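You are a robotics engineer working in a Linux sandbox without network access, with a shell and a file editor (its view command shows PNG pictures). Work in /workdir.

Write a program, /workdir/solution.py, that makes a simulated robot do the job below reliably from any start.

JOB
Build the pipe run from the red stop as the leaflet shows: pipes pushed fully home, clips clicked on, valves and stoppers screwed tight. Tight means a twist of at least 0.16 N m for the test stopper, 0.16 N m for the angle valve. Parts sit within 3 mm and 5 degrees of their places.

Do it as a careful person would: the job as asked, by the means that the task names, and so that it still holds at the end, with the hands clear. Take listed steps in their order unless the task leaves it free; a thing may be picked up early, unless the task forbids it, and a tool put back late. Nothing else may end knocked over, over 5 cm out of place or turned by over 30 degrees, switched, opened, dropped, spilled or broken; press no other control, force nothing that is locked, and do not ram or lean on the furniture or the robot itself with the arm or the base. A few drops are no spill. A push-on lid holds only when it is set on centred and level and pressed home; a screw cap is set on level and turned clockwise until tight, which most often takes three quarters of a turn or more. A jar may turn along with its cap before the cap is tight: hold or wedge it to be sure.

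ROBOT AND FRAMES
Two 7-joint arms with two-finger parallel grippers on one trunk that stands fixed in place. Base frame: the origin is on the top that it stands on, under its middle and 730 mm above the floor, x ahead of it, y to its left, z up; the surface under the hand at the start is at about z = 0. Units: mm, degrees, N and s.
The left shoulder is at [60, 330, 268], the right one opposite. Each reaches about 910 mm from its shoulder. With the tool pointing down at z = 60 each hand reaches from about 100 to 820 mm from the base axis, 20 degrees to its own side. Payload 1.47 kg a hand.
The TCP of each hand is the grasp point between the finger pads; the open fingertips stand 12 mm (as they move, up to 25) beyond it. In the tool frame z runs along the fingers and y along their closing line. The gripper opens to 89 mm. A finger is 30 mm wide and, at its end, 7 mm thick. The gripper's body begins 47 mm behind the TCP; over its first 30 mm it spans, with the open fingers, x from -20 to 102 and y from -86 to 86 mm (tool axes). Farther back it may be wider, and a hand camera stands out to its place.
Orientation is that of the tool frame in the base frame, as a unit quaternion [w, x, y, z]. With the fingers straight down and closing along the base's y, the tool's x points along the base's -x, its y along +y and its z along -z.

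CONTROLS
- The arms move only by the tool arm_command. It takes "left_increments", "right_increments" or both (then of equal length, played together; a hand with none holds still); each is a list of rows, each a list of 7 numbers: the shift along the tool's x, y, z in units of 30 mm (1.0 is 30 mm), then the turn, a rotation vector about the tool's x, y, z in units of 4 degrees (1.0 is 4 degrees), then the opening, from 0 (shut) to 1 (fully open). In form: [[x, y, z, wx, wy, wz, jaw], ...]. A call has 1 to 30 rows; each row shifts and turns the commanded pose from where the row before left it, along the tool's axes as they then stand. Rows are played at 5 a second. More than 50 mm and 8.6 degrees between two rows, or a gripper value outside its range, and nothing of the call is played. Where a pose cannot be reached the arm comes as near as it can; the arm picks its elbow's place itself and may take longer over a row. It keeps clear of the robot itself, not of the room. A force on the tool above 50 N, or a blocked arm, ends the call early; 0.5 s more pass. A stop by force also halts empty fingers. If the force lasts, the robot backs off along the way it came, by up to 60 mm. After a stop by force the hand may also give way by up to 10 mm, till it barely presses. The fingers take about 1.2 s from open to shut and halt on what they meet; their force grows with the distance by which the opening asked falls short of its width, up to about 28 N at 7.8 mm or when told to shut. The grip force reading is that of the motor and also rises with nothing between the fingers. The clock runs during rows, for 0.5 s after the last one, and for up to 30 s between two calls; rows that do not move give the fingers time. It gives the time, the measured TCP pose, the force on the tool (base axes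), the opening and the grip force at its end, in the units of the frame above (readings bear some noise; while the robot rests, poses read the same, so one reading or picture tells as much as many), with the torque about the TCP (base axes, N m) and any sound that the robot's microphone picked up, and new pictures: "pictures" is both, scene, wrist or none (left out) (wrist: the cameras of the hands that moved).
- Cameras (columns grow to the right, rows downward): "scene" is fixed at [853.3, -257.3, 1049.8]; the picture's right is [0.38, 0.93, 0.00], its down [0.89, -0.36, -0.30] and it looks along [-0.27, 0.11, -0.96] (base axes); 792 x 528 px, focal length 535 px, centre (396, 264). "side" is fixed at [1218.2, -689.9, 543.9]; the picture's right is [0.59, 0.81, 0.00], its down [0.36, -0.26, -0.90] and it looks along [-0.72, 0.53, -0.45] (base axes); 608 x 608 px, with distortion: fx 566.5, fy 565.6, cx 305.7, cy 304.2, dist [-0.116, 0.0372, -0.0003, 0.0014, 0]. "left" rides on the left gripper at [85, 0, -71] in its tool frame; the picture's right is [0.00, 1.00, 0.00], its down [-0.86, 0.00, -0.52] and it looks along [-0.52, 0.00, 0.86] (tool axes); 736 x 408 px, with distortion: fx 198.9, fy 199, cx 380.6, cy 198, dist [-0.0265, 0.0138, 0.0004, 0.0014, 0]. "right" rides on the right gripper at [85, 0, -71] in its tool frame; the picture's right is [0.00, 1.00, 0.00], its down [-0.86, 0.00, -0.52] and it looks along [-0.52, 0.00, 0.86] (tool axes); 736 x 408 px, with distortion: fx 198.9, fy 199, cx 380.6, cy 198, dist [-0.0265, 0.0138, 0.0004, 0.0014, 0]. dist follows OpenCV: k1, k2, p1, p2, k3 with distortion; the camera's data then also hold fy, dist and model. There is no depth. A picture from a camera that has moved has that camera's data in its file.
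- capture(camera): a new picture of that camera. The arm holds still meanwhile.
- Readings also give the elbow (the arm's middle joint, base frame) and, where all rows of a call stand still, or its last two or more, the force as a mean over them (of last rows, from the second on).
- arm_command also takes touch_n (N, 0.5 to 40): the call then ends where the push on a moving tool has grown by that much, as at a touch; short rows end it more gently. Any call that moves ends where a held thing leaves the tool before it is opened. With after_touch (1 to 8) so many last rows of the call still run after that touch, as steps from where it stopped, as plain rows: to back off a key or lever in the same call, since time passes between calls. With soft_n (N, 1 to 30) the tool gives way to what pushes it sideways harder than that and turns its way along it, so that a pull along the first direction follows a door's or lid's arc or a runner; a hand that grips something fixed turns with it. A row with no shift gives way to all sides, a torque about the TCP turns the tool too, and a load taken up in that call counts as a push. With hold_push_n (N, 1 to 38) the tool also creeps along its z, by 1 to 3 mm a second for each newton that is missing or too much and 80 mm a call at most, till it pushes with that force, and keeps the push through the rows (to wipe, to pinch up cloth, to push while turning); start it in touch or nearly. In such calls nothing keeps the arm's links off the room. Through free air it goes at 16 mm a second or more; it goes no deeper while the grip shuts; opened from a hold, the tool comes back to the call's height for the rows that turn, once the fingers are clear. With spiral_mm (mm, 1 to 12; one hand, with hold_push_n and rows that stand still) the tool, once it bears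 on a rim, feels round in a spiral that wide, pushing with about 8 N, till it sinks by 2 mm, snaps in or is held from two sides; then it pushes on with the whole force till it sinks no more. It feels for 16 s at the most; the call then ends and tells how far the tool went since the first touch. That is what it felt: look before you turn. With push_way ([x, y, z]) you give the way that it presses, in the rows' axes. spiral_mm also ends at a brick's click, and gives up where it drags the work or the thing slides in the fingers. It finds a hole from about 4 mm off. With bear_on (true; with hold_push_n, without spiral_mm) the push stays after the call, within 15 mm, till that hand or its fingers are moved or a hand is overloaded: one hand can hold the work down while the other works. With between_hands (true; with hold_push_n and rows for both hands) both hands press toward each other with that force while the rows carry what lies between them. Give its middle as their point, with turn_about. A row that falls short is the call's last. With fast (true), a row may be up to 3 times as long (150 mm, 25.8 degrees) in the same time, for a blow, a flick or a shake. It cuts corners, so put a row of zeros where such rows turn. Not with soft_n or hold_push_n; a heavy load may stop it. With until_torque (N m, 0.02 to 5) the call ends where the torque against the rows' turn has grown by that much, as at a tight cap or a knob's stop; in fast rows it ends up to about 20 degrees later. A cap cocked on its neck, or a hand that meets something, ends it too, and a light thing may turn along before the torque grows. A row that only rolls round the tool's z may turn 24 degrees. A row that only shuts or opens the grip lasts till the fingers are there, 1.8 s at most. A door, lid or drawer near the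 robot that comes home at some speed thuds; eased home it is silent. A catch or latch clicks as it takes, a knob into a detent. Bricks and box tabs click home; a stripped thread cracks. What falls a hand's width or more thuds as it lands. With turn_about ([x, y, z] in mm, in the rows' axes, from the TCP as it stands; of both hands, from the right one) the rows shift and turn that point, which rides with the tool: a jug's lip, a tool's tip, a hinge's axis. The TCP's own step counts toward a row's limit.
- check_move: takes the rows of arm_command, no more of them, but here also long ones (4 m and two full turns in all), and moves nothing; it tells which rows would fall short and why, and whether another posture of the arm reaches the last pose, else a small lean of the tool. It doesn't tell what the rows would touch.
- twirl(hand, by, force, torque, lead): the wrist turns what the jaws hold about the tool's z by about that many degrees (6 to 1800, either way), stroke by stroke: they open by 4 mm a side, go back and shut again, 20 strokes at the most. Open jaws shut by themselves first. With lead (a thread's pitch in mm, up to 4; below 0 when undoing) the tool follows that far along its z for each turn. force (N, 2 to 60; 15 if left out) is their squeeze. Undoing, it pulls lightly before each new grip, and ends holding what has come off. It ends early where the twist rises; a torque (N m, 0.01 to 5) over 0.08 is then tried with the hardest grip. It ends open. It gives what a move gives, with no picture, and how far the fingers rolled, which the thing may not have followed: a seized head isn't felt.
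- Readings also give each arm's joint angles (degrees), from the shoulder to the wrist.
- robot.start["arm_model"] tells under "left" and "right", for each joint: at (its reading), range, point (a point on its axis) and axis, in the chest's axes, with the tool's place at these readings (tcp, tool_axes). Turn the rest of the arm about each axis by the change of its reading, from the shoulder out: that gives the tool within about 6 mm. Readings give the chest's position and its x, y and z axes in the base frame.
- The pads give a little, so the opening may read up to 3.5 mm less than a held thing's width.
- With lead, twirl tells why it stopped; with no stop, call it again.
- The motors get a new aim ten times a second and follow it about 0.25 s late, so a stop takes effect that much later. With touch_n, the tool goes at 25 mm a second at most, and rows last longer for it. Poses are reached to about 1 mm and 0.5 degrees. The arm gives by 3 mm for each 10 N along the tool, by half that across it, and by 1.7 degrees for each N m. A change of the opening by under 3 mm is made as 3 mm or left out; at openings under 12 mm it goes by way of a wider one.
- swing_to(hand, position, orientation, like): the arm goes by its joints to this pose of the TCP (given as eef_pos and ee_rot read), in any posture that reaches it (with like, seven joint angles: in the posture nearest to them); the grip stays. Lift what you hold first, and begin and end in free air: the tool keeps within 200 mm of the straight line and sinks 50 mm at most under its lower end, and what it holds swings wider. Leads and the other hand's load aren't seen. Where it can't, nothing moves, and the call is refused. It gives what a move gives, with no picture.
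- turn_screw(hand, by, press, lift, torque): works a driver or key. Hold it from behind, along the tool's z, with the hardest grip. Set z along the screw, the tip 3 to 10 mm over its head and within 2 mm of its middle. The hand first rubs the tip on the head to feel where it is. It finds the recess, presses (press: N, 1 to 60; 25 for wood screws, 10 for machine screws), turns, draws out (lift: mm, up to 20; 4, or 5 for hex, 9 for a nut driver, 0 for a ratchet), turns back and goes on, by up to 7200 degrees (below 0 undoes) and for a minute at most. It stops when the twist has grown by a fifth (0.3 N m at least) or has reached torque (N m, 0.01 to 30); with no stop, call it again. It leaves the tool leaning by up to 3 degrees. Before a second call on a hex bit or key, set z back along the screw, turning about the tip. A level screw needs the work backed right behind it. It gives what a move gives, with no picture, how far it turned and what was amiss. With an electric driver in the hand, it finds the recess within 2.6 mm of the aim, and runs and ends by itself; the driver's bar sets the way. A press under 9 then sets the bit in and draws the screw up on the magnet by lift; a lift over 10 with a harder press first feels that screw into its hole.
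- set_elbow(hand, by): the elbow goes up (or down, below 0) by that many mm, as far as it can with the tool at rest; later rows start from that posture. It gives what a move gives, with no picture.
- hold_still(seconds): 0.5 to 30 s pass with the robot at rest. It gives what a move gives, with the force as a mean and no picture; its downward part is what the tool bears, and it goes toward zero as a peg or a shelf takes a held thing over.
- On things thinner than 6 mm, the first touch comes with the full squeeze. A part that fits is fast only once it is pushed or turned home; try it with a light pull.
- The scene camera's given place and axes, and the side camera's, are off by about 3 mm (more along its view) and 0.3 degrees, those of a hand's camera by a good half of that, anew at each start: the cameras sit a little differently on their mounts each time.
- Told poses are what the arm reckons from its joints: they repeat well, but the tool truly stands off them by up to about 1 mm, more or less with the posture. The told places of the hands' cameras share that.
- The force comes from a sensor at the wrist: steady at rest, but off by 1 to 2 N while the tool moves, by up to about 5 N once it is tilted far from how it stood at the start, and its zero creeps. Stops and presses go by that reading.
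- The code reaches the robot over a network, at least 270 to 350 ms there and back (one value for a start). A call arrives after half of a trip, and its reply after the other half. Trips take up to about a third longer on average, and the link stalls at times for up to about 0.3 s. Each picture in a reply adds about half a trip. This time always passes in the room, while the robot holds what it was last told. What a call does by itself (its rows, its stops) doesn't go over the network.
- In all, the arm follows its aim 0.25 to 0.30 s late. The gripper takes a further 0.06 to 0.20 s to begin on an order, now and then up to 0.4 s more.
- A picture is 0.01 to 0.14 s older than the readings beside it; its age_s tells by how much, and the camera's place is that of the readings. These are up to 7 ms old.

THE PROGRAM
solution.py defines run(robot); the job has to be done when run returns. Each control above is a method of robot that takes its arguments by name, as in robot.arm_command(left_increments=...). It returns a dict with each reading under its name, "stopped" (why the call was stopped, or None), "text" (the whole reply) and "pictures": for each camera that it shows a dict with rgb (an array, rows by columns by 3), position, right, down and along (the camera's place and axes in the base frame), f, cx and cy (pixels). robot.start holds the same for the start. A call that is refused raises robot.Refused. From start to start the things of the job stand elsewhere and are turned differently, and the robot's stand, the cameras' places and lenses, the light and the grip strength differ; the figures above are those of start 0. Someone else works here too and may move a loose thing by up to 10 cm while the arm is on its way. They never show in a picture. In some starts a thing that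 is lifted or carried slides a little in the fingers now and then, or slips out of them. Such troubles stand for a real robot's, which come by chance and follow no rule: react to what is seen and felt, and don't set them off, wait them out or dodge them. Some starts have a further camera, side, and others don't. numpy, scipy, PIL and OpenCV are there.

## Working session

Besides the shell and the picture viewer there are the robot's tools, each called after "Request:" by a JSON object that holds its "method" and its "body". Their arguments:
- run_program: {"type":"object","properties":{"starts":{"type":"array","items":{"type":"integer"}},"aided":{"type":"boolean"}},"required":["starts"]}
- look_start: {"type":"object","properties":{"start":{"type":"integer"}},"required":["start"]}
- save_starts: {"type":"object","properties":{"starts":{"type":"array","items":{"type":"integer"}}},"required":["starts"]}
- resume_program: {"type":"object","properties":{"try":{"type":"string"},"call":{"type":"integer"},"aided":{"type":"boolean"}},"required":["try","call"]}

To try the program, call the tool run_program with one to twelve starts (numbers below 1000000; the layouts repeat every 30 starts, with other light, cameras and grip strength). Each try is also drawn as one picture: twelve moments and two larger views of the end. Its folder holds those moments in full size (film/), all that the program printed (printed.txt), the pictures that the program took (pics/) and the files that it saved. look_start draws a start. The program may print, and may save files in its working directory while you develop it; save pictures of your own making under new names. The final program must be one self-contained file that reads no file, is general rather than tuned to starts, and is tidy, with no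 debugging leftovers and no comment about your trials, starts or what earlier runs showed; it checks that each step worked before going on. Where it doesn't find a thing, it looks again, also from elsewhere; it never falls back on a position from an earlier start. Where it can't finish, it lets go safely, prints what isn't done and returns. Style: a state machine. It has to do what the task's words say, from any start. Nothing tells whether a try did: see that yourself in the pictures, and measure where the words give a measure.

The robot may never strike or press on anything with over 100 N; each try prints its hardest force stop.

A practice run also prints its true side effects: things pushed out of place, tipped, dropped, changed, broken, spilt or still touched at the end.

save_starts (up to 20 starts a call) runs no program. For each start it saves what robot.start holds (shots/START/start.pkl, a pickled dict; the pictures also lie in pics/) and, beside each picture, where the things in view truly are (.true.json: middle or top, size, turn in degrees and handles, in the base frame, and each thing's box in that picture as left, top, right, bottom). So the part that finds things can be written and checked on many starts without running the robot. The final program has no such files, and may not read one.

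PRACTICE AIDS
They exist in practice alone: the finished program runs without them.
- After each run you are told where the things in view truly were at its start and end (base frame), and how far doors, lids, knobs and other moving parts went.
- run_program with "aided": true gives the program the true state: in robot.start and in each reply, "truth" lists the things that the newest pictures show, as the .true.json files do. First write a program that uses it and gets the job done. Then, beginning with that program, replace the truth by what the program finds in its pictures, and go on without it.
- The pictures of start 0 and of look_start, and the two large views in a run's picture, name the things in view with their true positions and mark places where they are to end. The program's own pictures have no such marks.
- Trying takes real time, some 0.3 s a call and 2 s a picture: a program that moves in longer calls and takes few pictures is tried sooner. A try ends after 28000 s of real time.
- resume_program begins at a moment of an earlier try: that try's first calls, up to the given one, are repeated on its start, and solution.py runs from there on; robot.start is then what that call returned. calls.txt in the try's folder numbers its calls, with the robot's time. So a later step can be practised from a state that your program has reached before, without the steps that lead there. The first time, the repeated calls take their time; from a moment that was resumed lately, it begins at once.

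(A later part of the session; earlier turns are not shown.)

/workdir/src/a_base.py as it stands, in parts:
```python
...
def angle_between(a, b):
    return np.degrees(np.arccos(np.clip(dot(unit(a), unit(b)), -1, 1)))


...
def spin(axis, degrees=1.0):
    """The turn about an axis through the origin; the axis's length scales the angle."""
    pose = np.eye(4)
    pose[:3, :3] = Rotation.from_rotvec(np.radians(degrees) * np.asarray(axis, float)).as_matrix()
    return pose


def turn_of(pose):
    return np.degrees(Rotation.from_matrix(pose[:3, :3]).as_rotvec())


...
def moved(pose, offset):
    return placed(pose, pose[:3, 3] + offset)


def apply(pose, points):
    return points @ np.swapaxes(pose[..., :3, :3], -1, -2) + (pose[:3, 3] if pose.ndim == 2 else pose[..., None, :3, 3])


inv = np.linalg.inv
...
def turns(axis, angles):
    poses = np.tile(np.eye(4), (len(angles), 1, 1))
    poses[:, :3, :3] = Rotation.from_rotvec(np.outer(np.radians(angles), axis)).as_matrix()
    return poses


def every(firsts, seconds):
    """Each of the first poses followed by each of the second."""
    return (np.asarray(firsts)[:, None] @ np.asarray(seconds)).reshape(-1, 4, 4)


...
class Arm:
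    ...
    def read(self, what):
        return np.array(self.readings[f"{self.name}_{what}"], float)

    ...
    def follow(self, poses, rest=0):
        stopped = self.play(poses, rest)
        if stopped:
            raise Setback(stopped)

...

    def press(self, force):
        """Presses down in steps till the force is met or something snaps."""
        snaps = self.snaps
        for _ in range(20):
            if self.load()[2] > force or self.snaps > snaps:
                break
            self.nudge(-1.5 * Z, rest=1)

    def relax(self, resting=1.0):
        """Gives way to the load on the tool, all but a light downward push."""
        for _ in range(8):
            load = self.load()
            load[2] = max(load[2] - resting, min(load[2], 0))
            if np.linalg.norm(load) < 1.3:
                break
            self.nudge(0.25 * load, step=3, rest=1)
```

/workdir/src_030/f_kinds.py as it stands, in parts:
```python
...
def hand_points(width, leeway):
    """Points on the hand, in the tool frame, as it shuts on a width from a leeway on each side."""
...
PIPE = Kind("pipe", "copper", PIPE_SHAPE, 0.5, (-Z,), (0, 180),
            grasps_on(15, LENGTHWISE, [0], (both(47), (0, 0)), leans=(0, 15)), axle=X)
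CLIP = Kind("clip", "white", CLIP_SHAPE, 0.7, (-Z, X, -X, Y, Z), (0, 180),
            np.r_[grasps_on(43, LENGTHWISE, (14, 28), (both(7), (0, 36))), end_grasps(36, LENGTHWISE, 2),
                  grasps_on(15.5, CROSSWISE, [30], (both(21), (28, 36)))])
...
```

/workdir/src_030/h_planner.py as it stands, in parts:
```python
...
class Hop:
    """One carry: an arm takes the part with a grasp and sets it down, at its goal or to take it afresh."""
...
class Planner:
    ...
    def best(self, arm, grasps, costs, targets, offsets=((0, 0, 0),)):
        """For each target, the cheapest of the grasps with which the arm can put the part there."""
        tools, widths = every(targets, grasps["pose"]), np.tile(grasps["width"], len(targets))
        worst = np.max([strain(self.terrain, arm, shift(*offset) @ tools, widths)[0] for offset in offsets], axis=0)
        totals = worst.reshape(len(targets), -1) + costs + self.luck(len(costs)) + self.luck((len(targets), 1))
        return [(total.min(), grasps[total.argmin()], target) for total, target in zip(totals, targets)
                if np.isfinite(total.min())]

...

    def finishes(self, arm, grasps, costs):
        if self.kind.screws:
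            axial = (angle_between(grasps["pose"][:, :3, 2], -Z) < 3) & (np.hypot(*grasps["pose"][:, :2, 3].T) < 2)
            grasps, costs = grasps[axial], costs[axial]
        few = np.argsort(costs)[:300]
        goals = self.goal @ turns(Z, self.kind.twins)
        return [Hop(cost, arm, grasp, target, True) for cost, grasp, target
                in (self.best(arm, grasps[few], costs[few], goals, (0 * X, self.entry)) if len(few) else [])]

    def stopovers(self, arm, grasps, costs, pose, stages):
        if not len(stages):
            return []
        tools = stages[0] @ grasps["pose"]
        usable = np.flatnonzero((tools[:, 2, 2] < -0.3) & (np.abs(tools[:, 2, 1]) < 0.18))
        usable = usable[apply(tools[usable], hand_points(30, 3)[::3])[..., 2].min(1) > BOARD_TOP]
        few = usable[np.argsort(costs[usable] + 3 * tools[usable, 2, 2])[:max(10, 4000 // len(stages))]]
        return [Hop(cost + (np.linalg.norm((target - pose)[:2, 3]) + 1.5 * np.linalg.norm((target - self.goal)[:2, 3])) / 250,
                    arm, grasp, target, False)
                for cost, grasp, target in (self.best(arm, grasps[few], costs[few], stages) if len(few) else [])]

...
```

View /workdir/runs/035_start26/film.png

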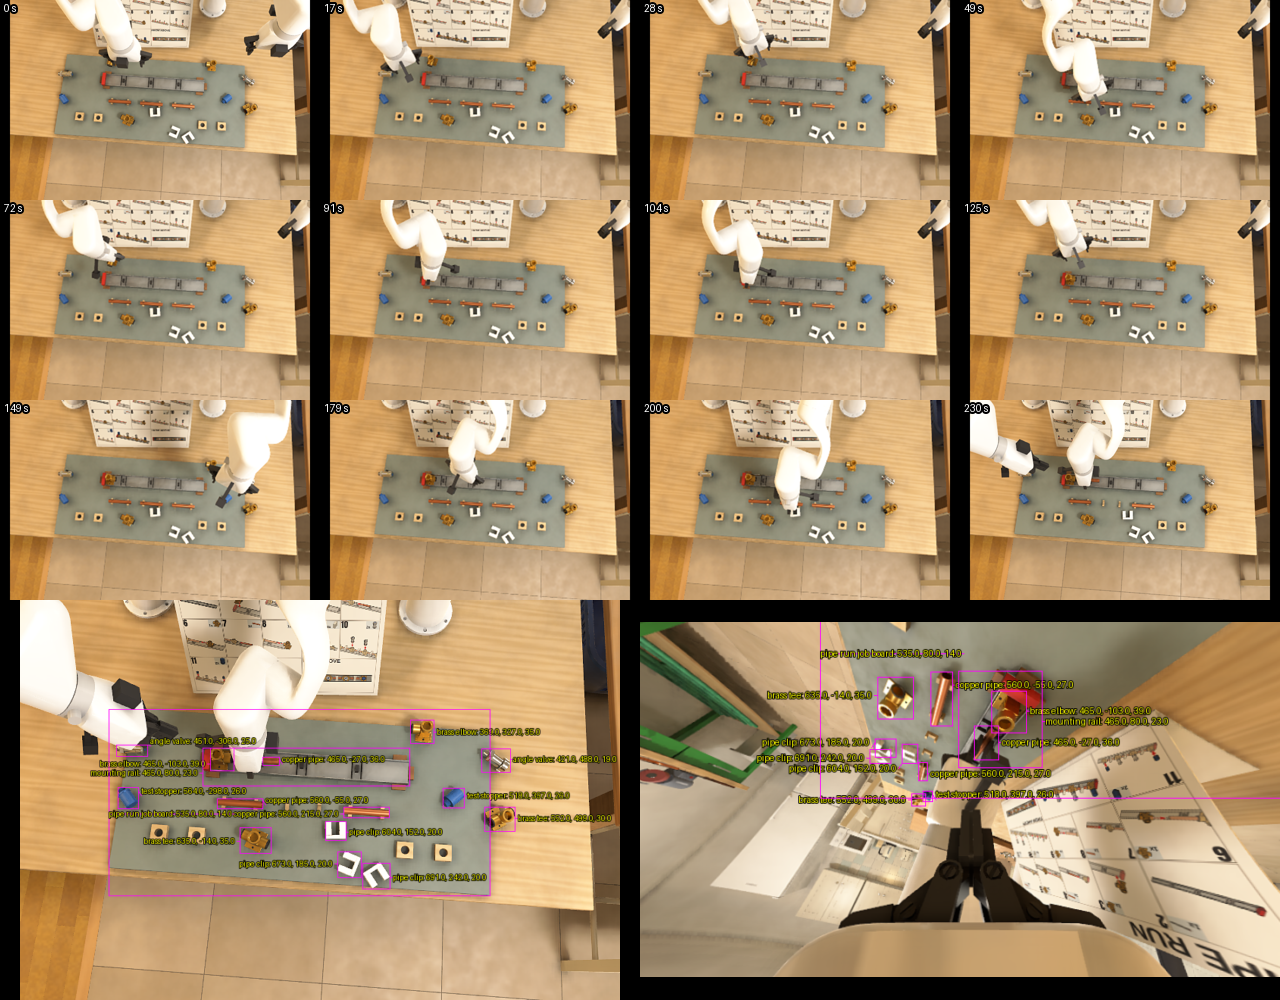

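```bash
cd /workdir; for r in 033 034; do echo == $r; cut -c1-230 runs/${r}_start26/log.txt | head -48; done; grep -h -E "DRIVE|pushed|SETBACK" runs/030_start{1,3,13,22,26}/log.txt | grep -v -E "DRIVE (clip|valve|stopper)" | cut -c1-110 | head -120
```

```text
== 033
  0 [464.4 -27.4  55.3] [464.4 -26.4  55.3] [-0.2 -0.  -0. ] [-0.1  1.3  3.6] [-0.04 -0.04 -0.01] [-18.6  -0.2  29.6] 
  1 [464.4 -28.9  55.3] [464.6 -27.9  55.2] [-0.2  0.   0.2] [-0.1  1.4  3.5] [-0.06 -0.03 -0.01] [-18.4  -0.3  29.5] [('elbow', [465.0, -104.0, 39.0], 0), (' pipe', [465.0, -28.0, 36.0], 1)]
  2 [464.4 -30.4  55.3] [464.7 -29.5  55.1] [-0.2 -0.2  0.2] [0.  1.4 3.4] [-0.06 -0.02 -0.01] [-18.1  -0.2  29.4] 
  3 [464.4 -31.9  55.3] [464.7 -31.   55.2] [-0.2 -0.2  0.2] [-0.3  1.4  3.5] [-0.05 -0.06 -0.01] [-17.9  -0.2  29.3] [('elbow', [465.0, -104.0, 39.0], 0), (' pipe', [465.0, -32.0, 36.0], 1)]
  4 [464.4 -33.4  55.3] [464.7 -32.6  55.3] [-0.2 -0.2 -0. ] [-0.1  1.8  3.7] [-0.09 -0.03 -0.01] [-17.7  -0.1  29.1] 
  5 [464.4 -34.9  55.3] [464.6 -33.8  55.2] [-0.2 -0.2 -0. ] [0.  1.8 3.6] [-0.1  -0.02 -0.01] [-17.4  -0.1  29.1] [('elbow', [465.0, -104.0, 39.0], 0), (' pipe', [465.0, -34.0, 36.0], 1)]
  6 [464.4 -36.4  55.3] [465.  -35.   55.3] [-0.2 -0.2 -0. ] [-0.1  2.7  3.8] [-0.08  0.01 -0.01] [-17.3  -0.1  29.1] 
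  7 [464.4 -37.9  55.3] [465.3 -35.2  55.3] [-0.2 -0.3 -0.1] [-1.3  5.2  4.9] [-0.04 -0.01 -0.03] [-17.1  -0.3  28.8] [('elbow', [465.0, -105.0, 39.0], 0), (' pipe', [465.0, -36.0, 36.0], 1)]
  8 [464.4 -39.4  55.3] [465.4 -35.3  55.3] [-0.2 -0.3 -0.1] [-0.8  6.8  5.1] [-0.05 -0.01 -0.04] [-16.8  -0.1  28.7] 
  9 [464.4 -40.9  55.3] [465.4 -35.5  55.3] [-0.2 -0.4 -0.2] [-1.7  8.6  6.2] [-0.01  0.   -0.05] [-16.5   0.   28.6] [('elbow', [465.0, -105.0, 39.0], 0), (' pipe', [466.0, -36.0, 36.0], 1)]
  10 [464.4 -42.4  55.3] [465.6 -35.6  55.4] [-0.3 -0.5 -0.2] [-3.3 12.   7.8] [ 0.02  0.02 -0.1 ] [-16.3  -0.1  28.3] 
  11 [464.4 -43.9  55.3] [465.8 -35.7  55.4] [-0.4 -0.6 -0.2] [-4.  13.9  8.7] [ 0.    0.06 -0.11] [-16.    0.1  28.4] [('elbow', [466.0, -105.0, 39.0], 0), (' pipe', [466.0, -36.0, 36.0], 1)]
  12 [464.4 -45.4  55.3] [466.2 -35.9  55.3] [-0.6 -0.7 -0.2] [-4.7 15.5  9.9] [ 0.01  0.09 -0.13] [-15.7   0.   28.2] 
  13 [464.4 -46.9  55.3] [466.4 -36.   55.3] [-0.6 -0.9 -0.3] [-4.7 18.3 10.8] [ 0.05  0.06 -0.13] [-15.6  -0.1  28.2] [('elbow', [466.0, -105.0, 39.0], 0), (' pipe', [466.0, -36.0, 36.0], 1)]
  14 [464.4 -48.4  55.3] [466.6 -36.3  55.1] [-0.6 -1.1 -0.3] [-5.1 19.6 11.3] [ 0.1   0.09 -0.13] [-15.3  -0.1  27.8] 
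  15 [464.4 -49.9  55.3] [466.4 -40.5  54.9] [-0.5 -0.8 -0.2] [-3.2 14.9  8.4] [ 0.03  0.11 -0.14] [-15.   -0.1  27.8] [('elbow', [467.0, -106.0, 39.0], 1), (' pipe', [467.0, -40.0, 36.0], 2)]
  16 [464.4 -51.4  55.3] [466.6 -40.6  54.9] [-0.6 -0.9 -0.2] [-4.8 18.5  9.7] [ 0.04  0.06 -0.2 ] [-14.7  -0.1  27.6] 
  17 [464.4 -52.9  55.3] [466.7 -40.9  54.9] [-0.5 -1.  -0.2] [-5.4 19.7 10.8] [ 0.11  0.07 -0.21] [-14.6   0.1  27.5] [('elbow', [467.0, -106.0, 40.0], 1), (' pipe', [467.0, -41.0, 36.0], 2)]
  18 [464.4 -54.4  55.3] [466.8 -41.2  54.8] [-0.5 -1.1 -0.3] [-4.7 20.8 10.7] [ 0.13  0.04 -0.2 ] [-14.3  -0.1  27.3] 
  19 [464.4 -55.9  55.3] [466.8 -41.9  54.9] [-0.6 -1.2 -0.3] [-4.4 21.5  9.6] [ 0.12  0.04 -0.18] [-14.   -0.1  27.3] [('elbow', [467.0, -106.0, 40.0], 2), (' pipe', [467.0, -42.0, 36.0], 2)]
  20 [464.4 -57.4  55.3] [466.9 -42.4  54.8] [-0.6 -1.3 -0.3] [-5.  22.9 10.3] [ 0.17  0.07 -0.19] [-13.7  -0.2  27.2] 
  21 [464.4 -58.9  55.3] [466.9 -43.4  54.5] [-0.6 -1.5 -0.3] [-5.3 24.  10.6] [ 0.21  0.12 -0.21] [-13.4  -0.2  27. ] [('elbow', [467.0, -106.0, 40.0], 2), (' pipe', [467.0, -43.0, 36.0], 3)]
  22 [464.4 -60.4  55.3] [466.9 -45.3  54. ] [-0.6 -1.5 -0.3] [-5.8 24.  10.3] [ 0.21  0.08 -0.22] [-13.3  -0.2  27. ] 
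  23 [464.4 -61.9  55.3] [467.  -45.5  54. ] [-0.6 -1.5 -0.3] [-5.7 24.7 10. ] [ 0.24  0.08 -0.25] [-13.1  -0.3  26.7] [('elbow', [467.0, -107.0, 41.0], 4), (' pipe', [467.0, -44.0, 36.0], 5)]
  24 [464.4 -63.4  55.3] [467.1 -45.8  53.9] [-0.7 -1.7 -0.3] [-6.2 26.2 10.8] [ 0.32  0.14 -0.28] [-12.6  -0.3  26.8] 
  25 [464.4 -64.9  55.3] [467.4 -47.1  53.3] [-0.9 -2.  -0.3] [-6.9 27.7 11. ] [ 0.4  0.1 -0.3] [-12.6  -0.4  26.5] [('elbow', [468.0, -107.0, 41.0], 4), (' pipe', [467.0, -44.0, 36.0], 5)]
== 034
 r [ 675.5 -290.    36.2] [-5.1  0.2 22.2]
 r [ 675.4 -290.    36.2] [-4.4 -0.6 24.2]
 r [ 675.4 -290.    36.3] [-3.2  0.3 24.9]
 r [ 675.3 -290.    36.3] [-0.3 -0.6 23.6]
 r [ 675.3 -290.    36.3] [-2.5  0.4 26.9]
 r [ 675.2 -290.    36.4] [ 0.1 -0.5 26. ]
  0 [464.4 -27.4  56. ] [464.6 -27.   55. ] [-0.1  1.2  2.6] [-0.06 -0.01 -0.01] [ 0.  -0.4 26. ] [('elbow', [465.0, -104.0, 39.0], 0), (' pipe', [465.0, -27.0, 36.0], 1)]
  1 [464.4 -28.9  56.5] [463.7 -29.   55.5] [-0.2  1.3  2.7] [-0.08 -0.02 -0.02] [ 0.  -0.3 26. ] 
  2 [464.4 -30.4  57. ] [463.8 -30.1  55.2] [-0.1  0.2  0. ] [-0.03 -0.02 -0.01] [ 0.  -0.3 26. ] 
  3 [464.3 -31.9  56.9] [464.2 -31.5  55.5] [-0.2  0.3 -0.1] [-0.04 -0.04 -0.02] [-0.1 -0.3 26.1] [('elbow', [465.0, -104.0, 39.0], 0), (' pipe', [464.0, -32.0, 36.0], 1)]
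  4 [464.3 -33.4  56.8] [464.3 -33.8  55.6] [-0.3  0.2 -0.2] [-0.02 -0.05 -0.02] [-0.1 -0.3 26.1] 
  5 [464.2 -34.9  56.6] [464.6 -34.4  55.3] [0.  1.  0.8] [-0.08 -0.01 -0.02] [ 0.  -0.3 26.1] 
  6 [464.2 -36.4  56.7] [464.6 -35.   55.4] [-0.3  3.5  1.1] [-0.06  0.   -0.01] [ 0.  -0.2 26. ] [('elbow', [465.0, -104.0, 39.0], 0), (' pipe', [465.0, -35.0, 36.0], 1)]
  7 [464.1 -37.9  56.8] [464.5 -35.2  55.5] [-0.1  5.3  1.5] [-0.03 -0.02  0.  ] [ 0.  -0.2 25.9] 
  8 [464.1 -39.4  57.1] [464.6 -35.4  55.5] [-0.8  7.4  2.1] [-0.08 -0.03 -0.02] [ 0.1 -0.3 25.9] 
  9 [463.9 -40.9  57.5] [464.7 -35.5  55.5] [-1.9  9.2  2.9] [-0.05 -0.04 -0.05] [ 0.  -0.3 26. ] [('elbow', [465.0, -105.0, 39.0], 0), (' pipe', [465.0, -36.0, 36.0], 1)]
  10 [463.4 -42.4  58.1] [464.7 -35.7  55.9] [-1.6 11.4  2.8] [ 0.05 -0.05 -0.03] [-0.1 -0.2 26. ] 
  11 [463.  -43.9  58.6] [464.7 -35.8  56. ] [-1.9 12.9  3.5] [ 0.09 -0.03 -0.05] [ 0.  -0.3 25.9] 
  12 [462.6 -45.4  59.4] [464.  -38.8  57.6] [-0.1 10.2  2.7] [ 0.03  0.01 -0.02] [ 0.  -0.1 25.8] [('elbow', [465.0, -106.0, 40.0], 3), (' pipe', [464.0, -39.0, 38.0], 1)]
  13 [462.5 -46.9  60. ] [464.1 -39.1  57.7] [-1.4 12.5  3.5] [ 0.06 -0.01 -0.06] [ 0.  -0.3 25.9] 
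  14 [462.2 -48.4  60.7] [464.1 -39.5  58.2] [-0.9 14.   4. ] [ 0.05 -0.04 -0.04] [ 0.1 -0.3 25.9] 
  15 [462.  -49.9  61.6] [464.2 -40.5  59.2] [-1.3 15.3  4.6] [ 0.07  0.   -0.06] [ 0.1 -0.3 25.9] [('elbow', [465.0, -107.0, 41.0], 5), (' pipe', [464.0, -41.0, 40.0], 1)]
  16 [461.6 -51.4  62.6] [464.4 -41.8  61.7] [-1.  15.9  5.5] [ 0.03 -0.03 -0.03] [ 0.1 -0.3 26. ] 
  17 [461.4 -52.9  63.8] [464.4 -42.9  63. ] [-1.6 18.   7. ] [ 0.    0.01 -0.07] [ 0.3 -0.3 25.9] 
  18 [461.  -54.4  65.5] [464.5 -44.6  65.7] [-1.7 16.5  7.3] [ 0.03  0.01 -0.07] [ 0.2 -0.3 25.8] [('elbow', [465.0, -110.0, 44.0], 14), (' pipe', [465.0, -45.0, 46.0], 1)]
  19 [460.6 -55.9  67.2] [464.2 -45.4  66.5] [-0.6 17.7  6.2] [ 0.17 -0.01 -0.05] [ 0.1 -0.4 25.7] 
  20 [460.4 -57.4  68.6] [464.2 -45.7  67.2] [ 0.6 18.1  5.4] [ 0.29  0.05 -0.02] [ 0.2 -0.1 25.7] 
  21 [460.6 -58.9  69.8] [464.2 -46.   67.6] [ 0.  19.6  5.4] [ 0.37  0.05 -0.03] [ 0.2  0.  25.8] [('elbow', [465.0, -111.0, 45.0], 16), (' pipe', [464.0, -46.0, 48.0], 1)]
  22 [460.6 -60.4  71. ] [464.2 -46.5  68. ] [-0.4 20.8  4.9] [ 0.49  0.05 -0.05] [ 0.3 -0.2 25.8] 
  23 [460.4 -61.9  72.1] [464.3 -46.8  68.5] [-1.  22.5  5. ] [ 0.57  0.07 -0.09] [ 0.2 -0.1 25.8] 
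  24 [460.2 -63.4  73.3] [464.5 -47.4  69.1] [-1.1 23.1  5.1] [ 0.61  0.03 -0.11] [ 0.3 -0.2 25.8] [('elbow', [465.0, -112.0, 45.0], 17), (' pipe', [464.0, -47.0, 50.0], 2)]
  25 [459.9 -64.9  74.4] [464.3 -48.3  70.6] [-0.5 23.8  5.2] [ 0.67 -0.05 -0.1 ] [ 0.3 -0.4 25.8] 
  26 [459.8 -66.4  75.6] [464.3 -49.6  72.3] [-0.9 24.7  6.1] [ 0.68 -0.02 -0.1 ] [ 0.3 -0.5 25.7] 
  27 [459.6 -67.9  77. ] [464.3 -51.3  74.3] [-1.3 24.7  7.3] [ 0.67  0.01 -0.1 ] [ 0.3 -0.4 25.6] [('elbow', [465.0, -114.0, 46.0], 22), (' pipe', [464.0, -49.0, 56.0], 6)]
  28 [459.2 -69.4  78.7] [464.4 -54.   77.1] [-0.7 24.   7.6] [ 0.63 -0.02 -0.08] [ 0.3 -0.5 25.7] 
  29 [459.1 -70.9  80.5] [464.4 -54.3  78. ] [-0.6 24.9  6.2] [ 0.63 -0.07 -0.07] [ 0.4 -0.6 25.7] 
  30 [458.9 -72.4  81.9] [464.5 -54.7  78.5] [-1.1 26.6  6.5] [ 0.64 -0.05 -0.09] [ 0.4 -0.7 25.6] [('elbow', [465.0, -116.0, 47.0], 25), (' pipe', [464.0, -52.0, 60.0], 9)]
  31 [458.6 -73.9  83.4] [464.3 -55.8  79.2] [-1.2 27.3  6.3] [ 0.6  -0.06 -0.07] [ 0.3 -0.5 25.6] 
  32 [458.4 -75.4  84.8] [464.1 -57.3  81.4] [ 0.5 25.9  6.3] [ 0.67 -0.02 -0.02] [ 0.3 -0.6 25.8] 
  33 [458.5 -76.9  86.3] [464.3 -59.8  84.3] [ 0.3 25.2  7.3] [ 0.65 -0.03 -0.02] [ 0.4 -0.8 25.6] [('elbow', [465.0, -118.0, 49.0], 30), (' pipe', [464.0, -55.0, 68.0], 14)]
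  34 [458.6 -78.4  88. ] [464.4 -61.9  86.6] [-1.2 24.8  8.3] [ 0.61 -0.03 -0.04] [ 0.5 -0.9 25.7] 
  35 [458.2 -79.9  90. ] [464.1 -65.2  89.8] [ 0.1 23.2  9.1] [ 0.61 -0.05 -0.01] [ 0.4 -0.8 25.5] 
  36 [458.3 -81.4  92.1] [464.2 -67.7  92.4] [-0.3 21.2  9.2] [ 0.58 -0.08  0.  ] [ 0.6 -1.  25.3] [('elbow', [465.0, -121.0, 51.0], 38), (' pipe', [464.0, -62.0, 79.0], 23)]
  37 [458.2 -82.9  94.3] [464.2 -70.1  95.2] [ 0.  20.6  9.5] [ 0.51 -0.01 -0.03] [ 0.3 -0.8 25.8] 
  38 [458.2 -84.4  96.5] [464.1 -73.3  98. ] [ 0.7 17.7  9.4] [ 0.5  -0.03  0.02] [ 0.5 -1.  25.5] 
  39 [458.4 -85.9  98.8] [463.9 -75.8 100.5] [ 1.  15.2  9. ] [ 0.49 -0.12  0.03] [ 0.5 -1.  25.6] [('elbow', [465.0, -125.0, 54.0], 48), (' pipe', [464.0, -71.0, 91.0], 32)]
DRIVE elbow 1 @92/86
  pushed from 11.8 to -1.0 True [ 0.8 -0.2  0.1] (0, 0)
DRIVE pipe 1 @156/142
  pushed from 21.9 to -2.7 True [1.4 1.  0.3] (0, 0)
DRIVE tee 1 @244/241
  pushed from 23.2 to -1.2 True [-0.4  1.5 -0.2] (0, 0)
DRIVE pipe 2 @312/305
  pushed from 20.4 to -1.5 True [-1.4  2.2  3.5] (0, 0)
DRIVE tee 2 @417/431
  pushed from 22.4 to 0.2 True [ 0.2  1.  -0.4] (0, 0)
DRIVE pipe 3 @483/494
  pushed from 22.2 to -1.3 True [ 1.6  2.8 -0.5] (0, 0)
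DRIVE elbow 2 @578/613
  pushed from 22.5 to 0.1 True [0.5 0.9 1.8] (0, 0)
SETBACK stopped in row 23 (right hand): the arm was blocked (upper arm on something outside); the commanded po
SETBACK the hand fell short of a pose @804/832
SETBACK the hand fell short of a pose @854/880
SETBACK the hand fell short of a pose @901/925
SETBACK the clip slid too far in the fingers @956/981
SETBACK stopped in row 28 (right hand): the arm was blocked (upper arm on something outside); the commanded po
DRIVE elbow 1 @86/81
  pushed from 11.4 to -2.0 True [ 0.4 -0.4  2.1] (0, 0)
DRIVE pipe 1 @165/148
  pushed from 21.3 to 13.6 True [-1.2  0.9  2.9] (0, 0)
  pushed from 20.9 to -1.8 True [-0.2  0.9  3. ] (1.2, 0)
DRIVE tee 1 @307/320
  pushed from 22.8 to -0.3 True [-0.6  1.5  1.3] (0, 0)
DRIVE pipe 2 @391/402
  pushed from 21.4 to 12.7 True [-0.3  2.3  1.4] (0, 0)
  pushed from 20.0 to -2.7 True [0.6 1.6 3.8] (1.2, 0)
DRIVE tee 2 @507/545
  pushed from 21.8 to -0.3 True [0.  1.5 1.9] (0, 0)
SETBACK the hand fell short of a pose @619/651
DRIVE pipe 3 @682/712
  pushed from 21.9 to -0.8 True [ 1.6  3.2 -0.5] (0, 0)
DRIVE elbow 2 @788/841
  pushed from 21.5 to 14.6 True [0.1 1.4 1.3] (0, 0)
  pushed from 21.0 to 14.6 True [0.6 0.4 1.9] (1.2, 0)
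  pushed from 22.0 to 13.9 True [0.1 0.1 2.1] (-1.2, 0)
  pushed from 21.4 to 12.9 True [-0.1  0.7  1.8] (0, 1.5)
  pushed from 20.4 to 13.4 True [-0.1  0.9  1.7] (0, -1)
SETBACK the elbow is not home @826/895
DRIVE elbow 2 @874/936
  pushed from 14.5 to 12.1 True [0.1 0.  1.7] (0, 0)
  pushed from 12.7 to 12.3 True [0.7 0.7 2.7] (1.2, 0)
  pushed from 14.4 to 12.6 True [-0.1  0.3  2. ] (-1.2, 0)
  pushed from 12.6 to 12.3 True [0.5 0.4 1.9] (0, 1.5)
  pushed from 13.0 to 12.3 True [0.4 1.5 2.8] (0, -1)
SETBACK the elbow is not home @916/1005
DRIVE elbow 2 @965/1049
  pushed from 14.8 to 11.9 True [-0.6 -0.5  1.8] (0, 0)
  pushed from 13.2 to 11.8 True [1.9 1.3 1.8] (1.2, 0)
  pushed from 13.4 to 12.1 True [-1.5  0.3  2.6] (-1.2, 0)
  pushed from 12.3 to 11.3 True [1.1 1.3 0.6] (0, 1.5)
  pushed from 12.7 to 12.1 True [0.  0.7 2.4] (0, -1)
SETBACK the elbow is not home @1014/1123
DRIVE elbow 2 @1063/1166
  pushed from 14.7 to 8.6 True [-2.4  0.5  0.8] (0, 0)
SETBACK the elbow is not home @1086/1197
DRIVE elbow 1 @96/87
  pushed from 12.1 to -0.7 True [ 0.3 -0.4  1.8] (0, 0)
DRIVE pipe 1 @151/137
  pushed from 20.8 to 12.9 True [ 0.1 -0.7  1.2] (0, 0)
  pushed from 21.0 to -1.7 True [-0.9  0.3  1. ] (1.2, 0)
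DRIVE tee 1 @253/255
  pushed from 22.4 to -1.1 True [0.5 1.2 0.6] (0, 0)
SETBACK the hand fell short of a pose @289/293
DRIVE pipe 2 @341/340
  pushed from 21.3 to -1.7 True [-0.6  2.5  3.5] (0, 0)
DRIVE tee 2 @463/491
  pushed from 22.3 to 0.7 True [-0.4  1.5  1. ] (0, 0)
DRIVE pipe 3 @526/554
  pushed from 21.5 to -1.2 True [-1.3  3.2  4.3] (0, 0)
DRIVE elbow 2 @681/730
  pushed from 22.5 to -1.0 True [ 0.1  0.9 -0.5] (0, 0)
SETBACK stopped in row 22 (right hand): the arm was blocked (forearm on something outside); the commanded pose
SETBACK stopped in row 17 (right hand): the arm was blocked (forearm on something outside); the commanded pose
SETBACK stopped in row 8 (left hand): the held thing left the tool; the commanded pose is now the measured one
SETBACK the hand fell short of a pose @1260/1295
SETBACK the hand fell short of a pose @1337/1358
SETBACK the hand fell short of a pose @1416/1420
SETBACK the hand fell short of a pose @1490/1481
SETBACK the hand fell short of a pose @1518/1505
SETBACK stopped in row 16 (left hand): the arm was blocked (upper arm on something outside); the commanded pos
SETBACK stopped in row 3 (left hand): the arm was blocked (upper arm on something outside); the commanded pose
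SETBACK stopped in row 3 (left hand): the arm was blocked (upper arm on something outside); the commanded pose
SETBACK stopped in row 4 (left hand): the arm was blocked (upper arm on something outside); the commanded pose
DRIVE elbow 1 @86/84
  pushed from 12.8 to -5.7 False [-1.3  3.3  2.8] (0, 0)
DRIVE pipe 1 @160/149
  pushed from 21.8 to -3.0 True [-0.3  0.9  2.4] (0, 0)
DRIVE tee 1 @264/275
  pushed from 21.5 to -0.3 True [-0.1  0.6 -0.5] (0, 0)
DRIVE pipe 2 @333/342
  pushed from 21.6 to -1.3 True [0.6 1.6 3.1] (0, 0)
DRIVE tee 2 @454/489
  pushed from 22.3 to -0.3 True [0.2 1.1 1.4] (0, 0)
DRIVE pipe 3 @570/602
  pushed from 21.6 to -0.7 True [ 2.1  3.2 -0.1] (0, 0)
SETBACK the pipe is not home @619/674
DRIVE pipe 3 @667/714
  pushed from 12.8 to 12.2 True [ 1.8  2.5 -0.5] (0, 0)
  pushed from 12.6 to 11.8 True [ 1.3  3.  -0.3] (1.2, 0)
  pushed from 13.3 to 11.9 True [1.5 2.5 0. ] (-1.2, 0)
  pushed from 12.3 to 11.6 True [1.4 2.6 0.6] (0, 1.5)
  pushed from 12.4 to 11.5 True [1.  3.1 0.3] (0, -1)
DRIVE elbow 2 @804/931
  pushed from 22.7 to 14.8 True [ 0.1  1.7 -0.3] (0, 0)
  pushed from 21.9 to 14.6 True [0.  1.7 0.8] (1.2, 0)
  pushed from 21.2 to 14.7 True [-0.1  1.2  0.5] (-1.2, 0)
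  pushed from 22.1 to 14.1 True [0.  0.7 0.2] (0, 1.5)
  pushed from 22.6 to 14.6 True [0.  1.1 1.1] (0, -1)
SETBACK the elbow is not home @848/996
DRIVE elbow 2 @901/1052
  pushed from 23.3 to 17.1 True [0.4 1.8 1.2] (0, 0)
  pushed from 22.6 to 17.1 True [0.3 1.9 1.3] (1.2, 0)
  pushed from 21.6 to 16.8 True [-0.2  0.6  1.6] (-1.2, 0)
  pushed from 23.6 to 17.1 True [-0.6  0.8  0.6] (0, 1.5)
  pushed from 20.9 to 17.0 True [-0.4  1.6  1.4] (0, -1)
SETBACK the elbow is not home @946/1119
```

```bash
cd /workdir; cat src/d_vision.py; cat /tmp/s20.py; cat /tmp/short.py
```

```text
# ------------------------------------------------------------------- vision

def sample(image, pixels):
    """The image's values at sub-pixel places; zero outside."""
    pixels = np.float32(pixels - 0.5)
    values = cv2.remap(image, pixels.reshape(len(pixels), -1, 2), None, cv2.INTER_LINEAR)
    return values.reshape(*pixels.shape[:-1], *image.shape[2:])


class Picture:
    """A camera's picture, with the direction and strength of the edges in it."""

    def __init__(self, data):
        self.rgb, self.eye = data["rgb"], np.array(data["position"], float)
        self.axes = np.array([data["right"], data["down"], data["along"]], float)
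        self.focal = np.array([data["f"], data.get("fy", data["f"])])
        self.centre, self.lens = np.array([data["cx"], data["cy"]]), data.get("dist", np.zeros(5))
        smooth = cv2.GaussianBlur(np.float32(self.rgb), (0, 0), 0.7)
        gx, gy = (cv2.Scharr(smooth, -1, *order, scale=1 / 32) for order in ((1, 0), (0, 1)))
        self.grain = np.dstack([dot(gx, gx) - dot(gy, gy), 2 * dot(gx, gy), dot(gx, gx) + dot(gy, gy)])
        self.faint = 6 * np.median(self.grain[..., 2]) + 6
        self.clear = np.ones(self.rgb.shape[:2], np.float32)

    def project(self, points):
        seen = (points - self.eye) @ self.axes.T
        x, y = np.moveaxis(np.clip(seen[..., :2] / np.maximum(seen[..., 2:], 1), -2.5, 2.5), -1, 0)
        k1, k2, p1, p2, k3 = self.lens
        r = x * x + y * y
        scale = 1 + r * (k1 + r * (k2 + r * k3)) + 2 * (p1 * y + p2 * x)
        return self.centre + self.focal * np.stack([x * scale + p2 * r, y * scale + p1 * r], -1)

    def cover(self, prisms):
        """Leaves out what these prisms hide."""
        for prism in prisms:
            hull = cv2.convexHull(np.int32(self.project(corners(prism))))
            cv2.fillConvexPoly(self.clear, hull, 0)
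            cv2.polylines(self.clear, [hull], True, 0, 5)

    def expect(self, shape, pose):
        """Where a shape's edges should show: points, pixels, doubled directions, and weights in pixels."""
        points, tangents, lengths = shape.edges(pose, self.eye)
        pixels = self.project(points)
        du, dv = (self.project(points + 0.1 * tangents) - pixels).T * 10
        size = np.hypot(du, dv) + 1e-6
        directions = np.c_[dv * dv - du * du, -2 * du * dv] / size[:, None] ** 2
        return points, tangents, pixels, directions, lengths * size * sample(self.clear, pixels)

    def match(self, shape, pose, reach):
        """Looks across each expected edge for a real one within about reach pixels.

        Returns the points, the directions across, the distances in mm, how well each fits (0 to 1), and the weights.
        """
        points, tangents, pixels, directions, weights = self.expect(shape, pose)
        across = unit(np.cross(tangents, points - self.eye))
        stride = self.project(points + across) - pixels
        per_mm = np.linalg.norm(stride, axis=1) + 1e-6
        steps = np.arange(-np.ceil(2.5 * reach) - 1, np.ceil(2.5 * reach) + 2)
        grain = sample(self.grain, pixels[:, None] + steps[:, None] * (stride / per_mm[:, None])[:, None])
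        energy = np.maximum(dot(grain[..., :2], directions[:, None]), 0)
        before, here, after = np.sqrt(energy[:, :-2]), np.sqrt(energy[:, 1:-1]), np.sqrt(energy[:, 2:])
        peak = (here > before) & (here >= after)
        offsets = steps[1:-1] + peak * (after - before) / np.maximum(4 * here - 2 * before - 2 * after, 1e-6)
        energy, total = energy[:, 1:-1], grain[:, 1:-1, 2] + 1e-6
        fits = peak * (energy / total) ** 3 * energy / (energy + self.faint) * np.exp(-(offsets / reach) ** 2 / 2)
        best = np.arange(len(points)), np.argmax(fits * here ** 0.25, axis=1)
        return points, across, offsets[best] / per_mm, fits[best], weights


FREE = (20, 20, 20, 30, 30, 30)


def refine(shape, pose, pictures, slack=FREE, about=None, reaches=(3, 2, 2, 1.4, 1, 1, 0.8, 0.8)):
    """Draws a shape's pose onto the edges in the pictures.

    slack says how far it is likely to be off along and round the axes of the frame about, or of the shape.
    """
    about = pose @ shift(*shape.middle) if about is None else about
    own, slack, change = inv(about) @ pose, np.array(slack, float), np.zeros(6)
    for reach in reaches:
        matches = [picture.match(shape, pose, reach) for picture in pictures]
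        points, across, distances, fits, weights = map(np.concatenate, zip(*matches))
        levers = np.radians(np.cross(points - about[:3, 3], across))
        rows = np.c_[across @ about[:3, :3], levers @ about[:3, :3]] * slack
        weighted = rows.T * fits * weights / 4
        step = np.linalg.solve(weighted @ rows + np.eye(6), weighted @ distances - change)
        change += step
        about = about @ shift(*(step * slack)[:3]) @ spin((step * slack)[3:])
        pose = about @ own
    return pose


def support(shape, pose, pictures):
    """The share of a shape's edges that the pictures bear out, and the evidence in its favour in pixels."""
    fits, weights = map(np.concatenate, zip(*(picture.match(shape, pose, 0.8)[3:] for picture in pictures)))
    return fits @ weights / (weights.sum() + 30), (fits - 0.16) @ weights


def locate(shape, poses, pictures, *options):
    """Refines each of the poses and returns the one that the pictures bear out best."""
    return max((refine(shape, pose, pictures, *options) for pose in poses), key=lambda pose: support(shape, pose, pictures)[1])


def search(shape, rotations, place, pictures, count, coarse=2):
    """Slides the shape about the place in each of the rotations; returns the poses that lie best on the edges."""
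    half = 36 // coarse
    offsets = np.mgrid[-20:21:2, -20:21:2, -14:15:3.5].reshape(3, -1).T
    poses = shift(*place) @ rotations @ shift(*-shape.middle)
    scores = np.zeros((len(poses), len(offsets)), np.float32)
    for picture in pictures:
        field = picture.grain[..., :2] * (picture.clear / (picture.grain[..., 2] + picture.faint))[..., None]
        field = cv2.resize(field, None, fx=1 / coarse, fy=1 / coarse, interpolation=cv2.INTER_AREA)
        padded = np.pad(field, [[half], [half], [0]])
        windows = np.lib.stride_tricks.sliding_window_view(padded, (2 * half + 1,) * 2, axis=(0, 1))
        slides = (picture.project(place + offsets) - picture.project(place)) / coarse + half + 0.5
        for score, pose in zip(scores, poses):
            _, _, pixels, directions, weights = picture.expect(shape, pose)
            u, v = np.clip(np.int32(pixels / coarse), 0, np.array(field.shape[1::-1]) - 1).T
            votes = np.tensordot(np.float32(directions * weights[:, None]), windows[v, u], 2)
            score += sample(votes, slides) - 0.3 / coarse * weights.sum()
    return [moved(poses[k], offsets[scores[k].argmax()]) for k in np.argsort(-scores.max(1))[:count]]
import sys,time,resource; sys.path.insert(0,'/workdir')
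t0=time.time()
from dv import *
print('import',round(time.time()-t0,1),[len(k.grasps) for k in KINDS])
R=pickle.load(open('/workdir/layouts.pkl','rb')); K={k.name:k for k in KINDS}
class A(Arm):
    def __init__(s,n,sd): s.name=n; s.shoulder=np.array([60,330.*sd,268]); s.side=sd
arms=[A('left',1),A('right',-1)]
ST=[(ELBOW,shift(-190,0,16),12),(PIPE,shift(-130.5,0,36),21),(TEE,shift(-70,0,16),22),(PIPE,shift(-10.5,0,36),21),(TEE,shift(50,0,16),22),(PIPE,shift(109.5,0,36),21),(ELBOW,shift(170,0,16)@spin(Z,180),22)]
ST+=[(CLIP,shift(x,0,16),0) for x in SEATS]+[(VALVE,shift(x,0,56),0) for x in(-70,50)]+[(STOPPER,shift(x,0,56),0) for x in(-190,170)]
for s in map(int,sys.argv[1:]):
    Wb,L,Lf=R[s]; L=[[K[n],P,False] for n,P in L]; rail=Wb@RAIL_ON_BENCH; txt=''; t0=time.time(); tm=0
    def planner(part,goal,e): return Planner(arms,Terrain(BENCH.at(Wb)+RAIL.at(rail)+LEAFLET.at(Lf)+[p for l in L if l is not part for p in l[0].shape.at(l[1])]),Wb,part[0],goal,e*Y,np.zeros)
    for kind,g,e in ST:
        txt+=' '+kind.name[0]+':'; last=None
        for n in range(7):
            c=sorted([l for l in L if l[0] is kind and not l[2]],key=lambda l:(l is not last,l[1][1,3]))
            for part in c:
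                t2=time.time(); pl=planner(part,rail@g,e); h=pl.plan(part[1]); tm=max(tm,time.time()-t2)
                if h: last=part; break
                txt+='x'
            else:
                b=c[0]
                for part in sorted([l for l in L if l is not b and not l[2]],key=lambda l:np.linalg.norm(l[1][:3,3]-b[1][:3,3])):
                    if np.linalg.norm(part[1][:3,3]-b[1][:3,3])>110: h=None; break
                    pl=planner(part,part[1],0); h=pl.aside(part[1],b[1][:3,3])
                    if h: txt+='[clear %s]'%part[0].name; break
            if h is None: txt+='FAIL(%d %d)'%tuple(apply(inv(Wb),b[1][:3,3])[:2]); b[1]=rail@g; b[2]=True; break
            lw=pl.strain(h.arm,(part[1]@h.grasp['pose'])[None],h.grasp['width'][None])[1][0]
            txt+=h.arm.name[0].upper()+('%.0f'%h.cost if n==0 else '')+('n' if lw<6 else '')+('<%d>'%h.grasp['width'] if h.grasp['width']!=part[0].grasps['width'][0] else '')
            part[1]=h.target
            if h.final: part[1]=rail@g; part[2]=True; break
    print(s,txt,'%.0fs max %.0f'%(time.time()-t0,tm),flush=True)
print('MB',resource.getrusage(0).ru_maxrss//1000)

def run(robot):
    j = Job(Spy(robot)); j.todo = j.todo[:2]; j.run()
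```

```bash
cd /workdir; python - <<'E'
import re
def sub(f,a,b,n=1):
    s=open(f).read(); assert s.count(a)>=1,(f,a); open(f,'w').write(s.replace(a,b) if n==0 else s.replace(a,b,n))
f='src/a_base.py'
s=open(f).read()
s=re.sub(r" +note\('  like'.*\n","",s)
a=s.index('    def press(self, force):'); b=s.index('    def relax(')
s=s[:a]+'''    def push(self, goal, way, force, bearing_down=1.0):
        """Goes along a way in small steps, giving way sideways, till the goal, the force or a snap is reached."""
        snaps = self.snaps
        for _ in range(70):
            pose, load = self.pose(), self.load()
            error = (goal - pose)[:3, 3]
            if error @ way < 0.3 or -load @ way > force or self.snaps > snaps:
                break
            give = 0.25 * (load - bearing_down * Z) + 0.3 * error
            step = give + way * (min(1.5, error @ way + 0.5) - give @ way)
            self.follow([moved(self.aim @ spin(turn_of(inv(pose) @ goal), 0.5), step)], rest=1)

    def press(self, force):
        self.push(moved(self.pose(), -15 * Z), -Z, force)

'''+s[b:]
open(f,'w').write(s)
sub('src/f_kinds.py','leans=(0, 15)), axle','leans=(0, 15, 30, 45)), axle')
f='src/h_planner.py'
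s=open(f).read()
a=s.index('    def finishes('); b=s.index('    def stopovers(')
s=s[:a]+'''    def handicap(self, arm, tools):
        """What it costs to drive the part home with the tool at these poses in the goal's frame."""
        if self.kind.screws:
            return np.where((angle_between(tools[:, :3, 2], -Z) < 3) & (np.hypot(*tools[:, :2, 3].T) < 2), 0, np.inf)
        if self.kind is PIPE:       # the other hand needs room to hold the fitting down
            overhang = -apply(tools, hand_points(15, 0))[..., 0].min(1)
            return np.where((overhang < 63) & (arm.side * self.entry[1] > 0), overhang / 20, np.inf)
        return 4 * np.abs(tools[:, 1, 1]) * (self.kind is not CLIP)     # a push across the pads would pivot a fitting

    def finishes(self, arm, grasps, costs):
        hops = []
        for twin in turns(Z, self.kind.twins) if len(grasps) else ():
            totals = costs + self.handicap(arm, twin @ grasps["pose"])
            few = np.argsort(totals)[:min(300, np.isfinite(totals).sum())]
            hops += [Hop(cost, arm, grasp, target, True) for cost, grasp, target
                     in self.best(arm, grasps[few], totals[few], [self.goal @ twin], (0 * X, self.entry))]
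        return hops

'''+s[b:]
s=s.replace('''        tools, widths = every(targets, grasps["pose"])''','''        if not len(grasps):
            return []
        tools, widths = every(targets, grasps["pose"])''')
s=s.replace('''in (self.best(arm, grasps[few], costs[few], stages) if len(few) else [])]''','''in self.best(arm, grasps[few], costs[few], stages)]''')
open(f,'w').write(s)
E
./mk; cat dv.py | head -20; python - <<'E'
import pickle
L=pickle.load(open('/workdir/leaflets.pkl','rb')); print(type(L), list(L.items())[0] if isinstance(L,dict) else L[0])
R=pickle.load(open('/workdir/layouts.pkl','rb')); print(R[0][2], [int(R[s][0][1,3]) for s in range(30)])
E
```

```text
import sys,os
def build(*mods):
    g={'__name__':'dv'}
    exec(''.join(open(f'/workdir/src/{m}.py').read() for m in mods),g); return g
globals().update(build('a_base','b_shapes','c_models','d_vision','e_survey','f_kinds','g_world','h_planner','i_hand','j_job','dev'))
from vlib import *
def draw(p,items,ctr=None,sc=4,half=50,dots=True):
    if ctr is None: ctr=apply(items[0][1],items[0][0].middle)
    m=p.project(np.array(ctr,float))
    A=np.array([[sc,0,sc*(half-m[0]+.5)-.5],[0,sc,sc*(half-m[1]+.5)-.5]])
    im=cv2.warpAffine(p.rgb[:,:,::-1],A,(int(2*half*sc),int(2*half*sc)),flags=cv2.INTER_CUBIC)
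    for shape,pose in items if dots else []:
        P,_,d,f,w=p.match(shape,pose,0.8)
        for q,ff,ww in zip((p.project(P)-m+half)*sc-.5,f,w):
            if ww>0.05 and np.abs(q).max()<3000: cv2.circle(im,(int(q[0]*16),int(q[1]*16)),int(10+sc*2),(0,255,0) if ff>.3 else (255,0,255),-1,cv2.LINE_AA,4)
    return im
from scipy.spatial import cKDTree
def fitdims(fn,q,samples,slack,iters=6,zero_mean=None,prior=2.0,reaches=(2,1.4,1,1,.8,.8),about=None):
    """samples: list of [pose, pictures]; q dict of dims"""
    names=list(q); q={k:v+0.013*np.sin(i*1.7+1) for i,(k,v) in enumerate(q.items())}; slack=np.array(slack,float)
<class 'dict'> (1, array([[-5.23359562e-02, -9.98629535e-01,  0.00000000e+00,
         3.13374602e+02],
       [ 9.98629535e-01, -5.23359562e-02,  0.00000000e+00,
        -1.72112600e+01],
       [ 0.00000000e+00,  0.00000000e+00,  1.00000000e+00,
         0.00000000e+00],
       [ 0.00000000e+00,  0.00000000e+00,  0.00000000e+00,
         1.00000000e+00]]))
[[ 2.22044605e-16 -1.00000000e+00  0.00000000e+00  3.10000000e+02]
 [ 1.00000000e+00  2.22044605e-16  0.00000000e+00 -1.20000000e+02]
 [ 0.00000000e+00  0.00000000e+00  1.00000000e+00  0.00000000e+00]
 [ 0.00000000e+00  0.00000000e+00  0.00000000e+00  1.00000000e+00]] [-120, -20, -120, -20, -20, -70, -20, 30, -20, -20, -20, 30, -20, 80, -20, -20, -20, -20, 80, 80, -20, 80, 30, 80, 80, -20, 80, -20, -20, -20]
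```

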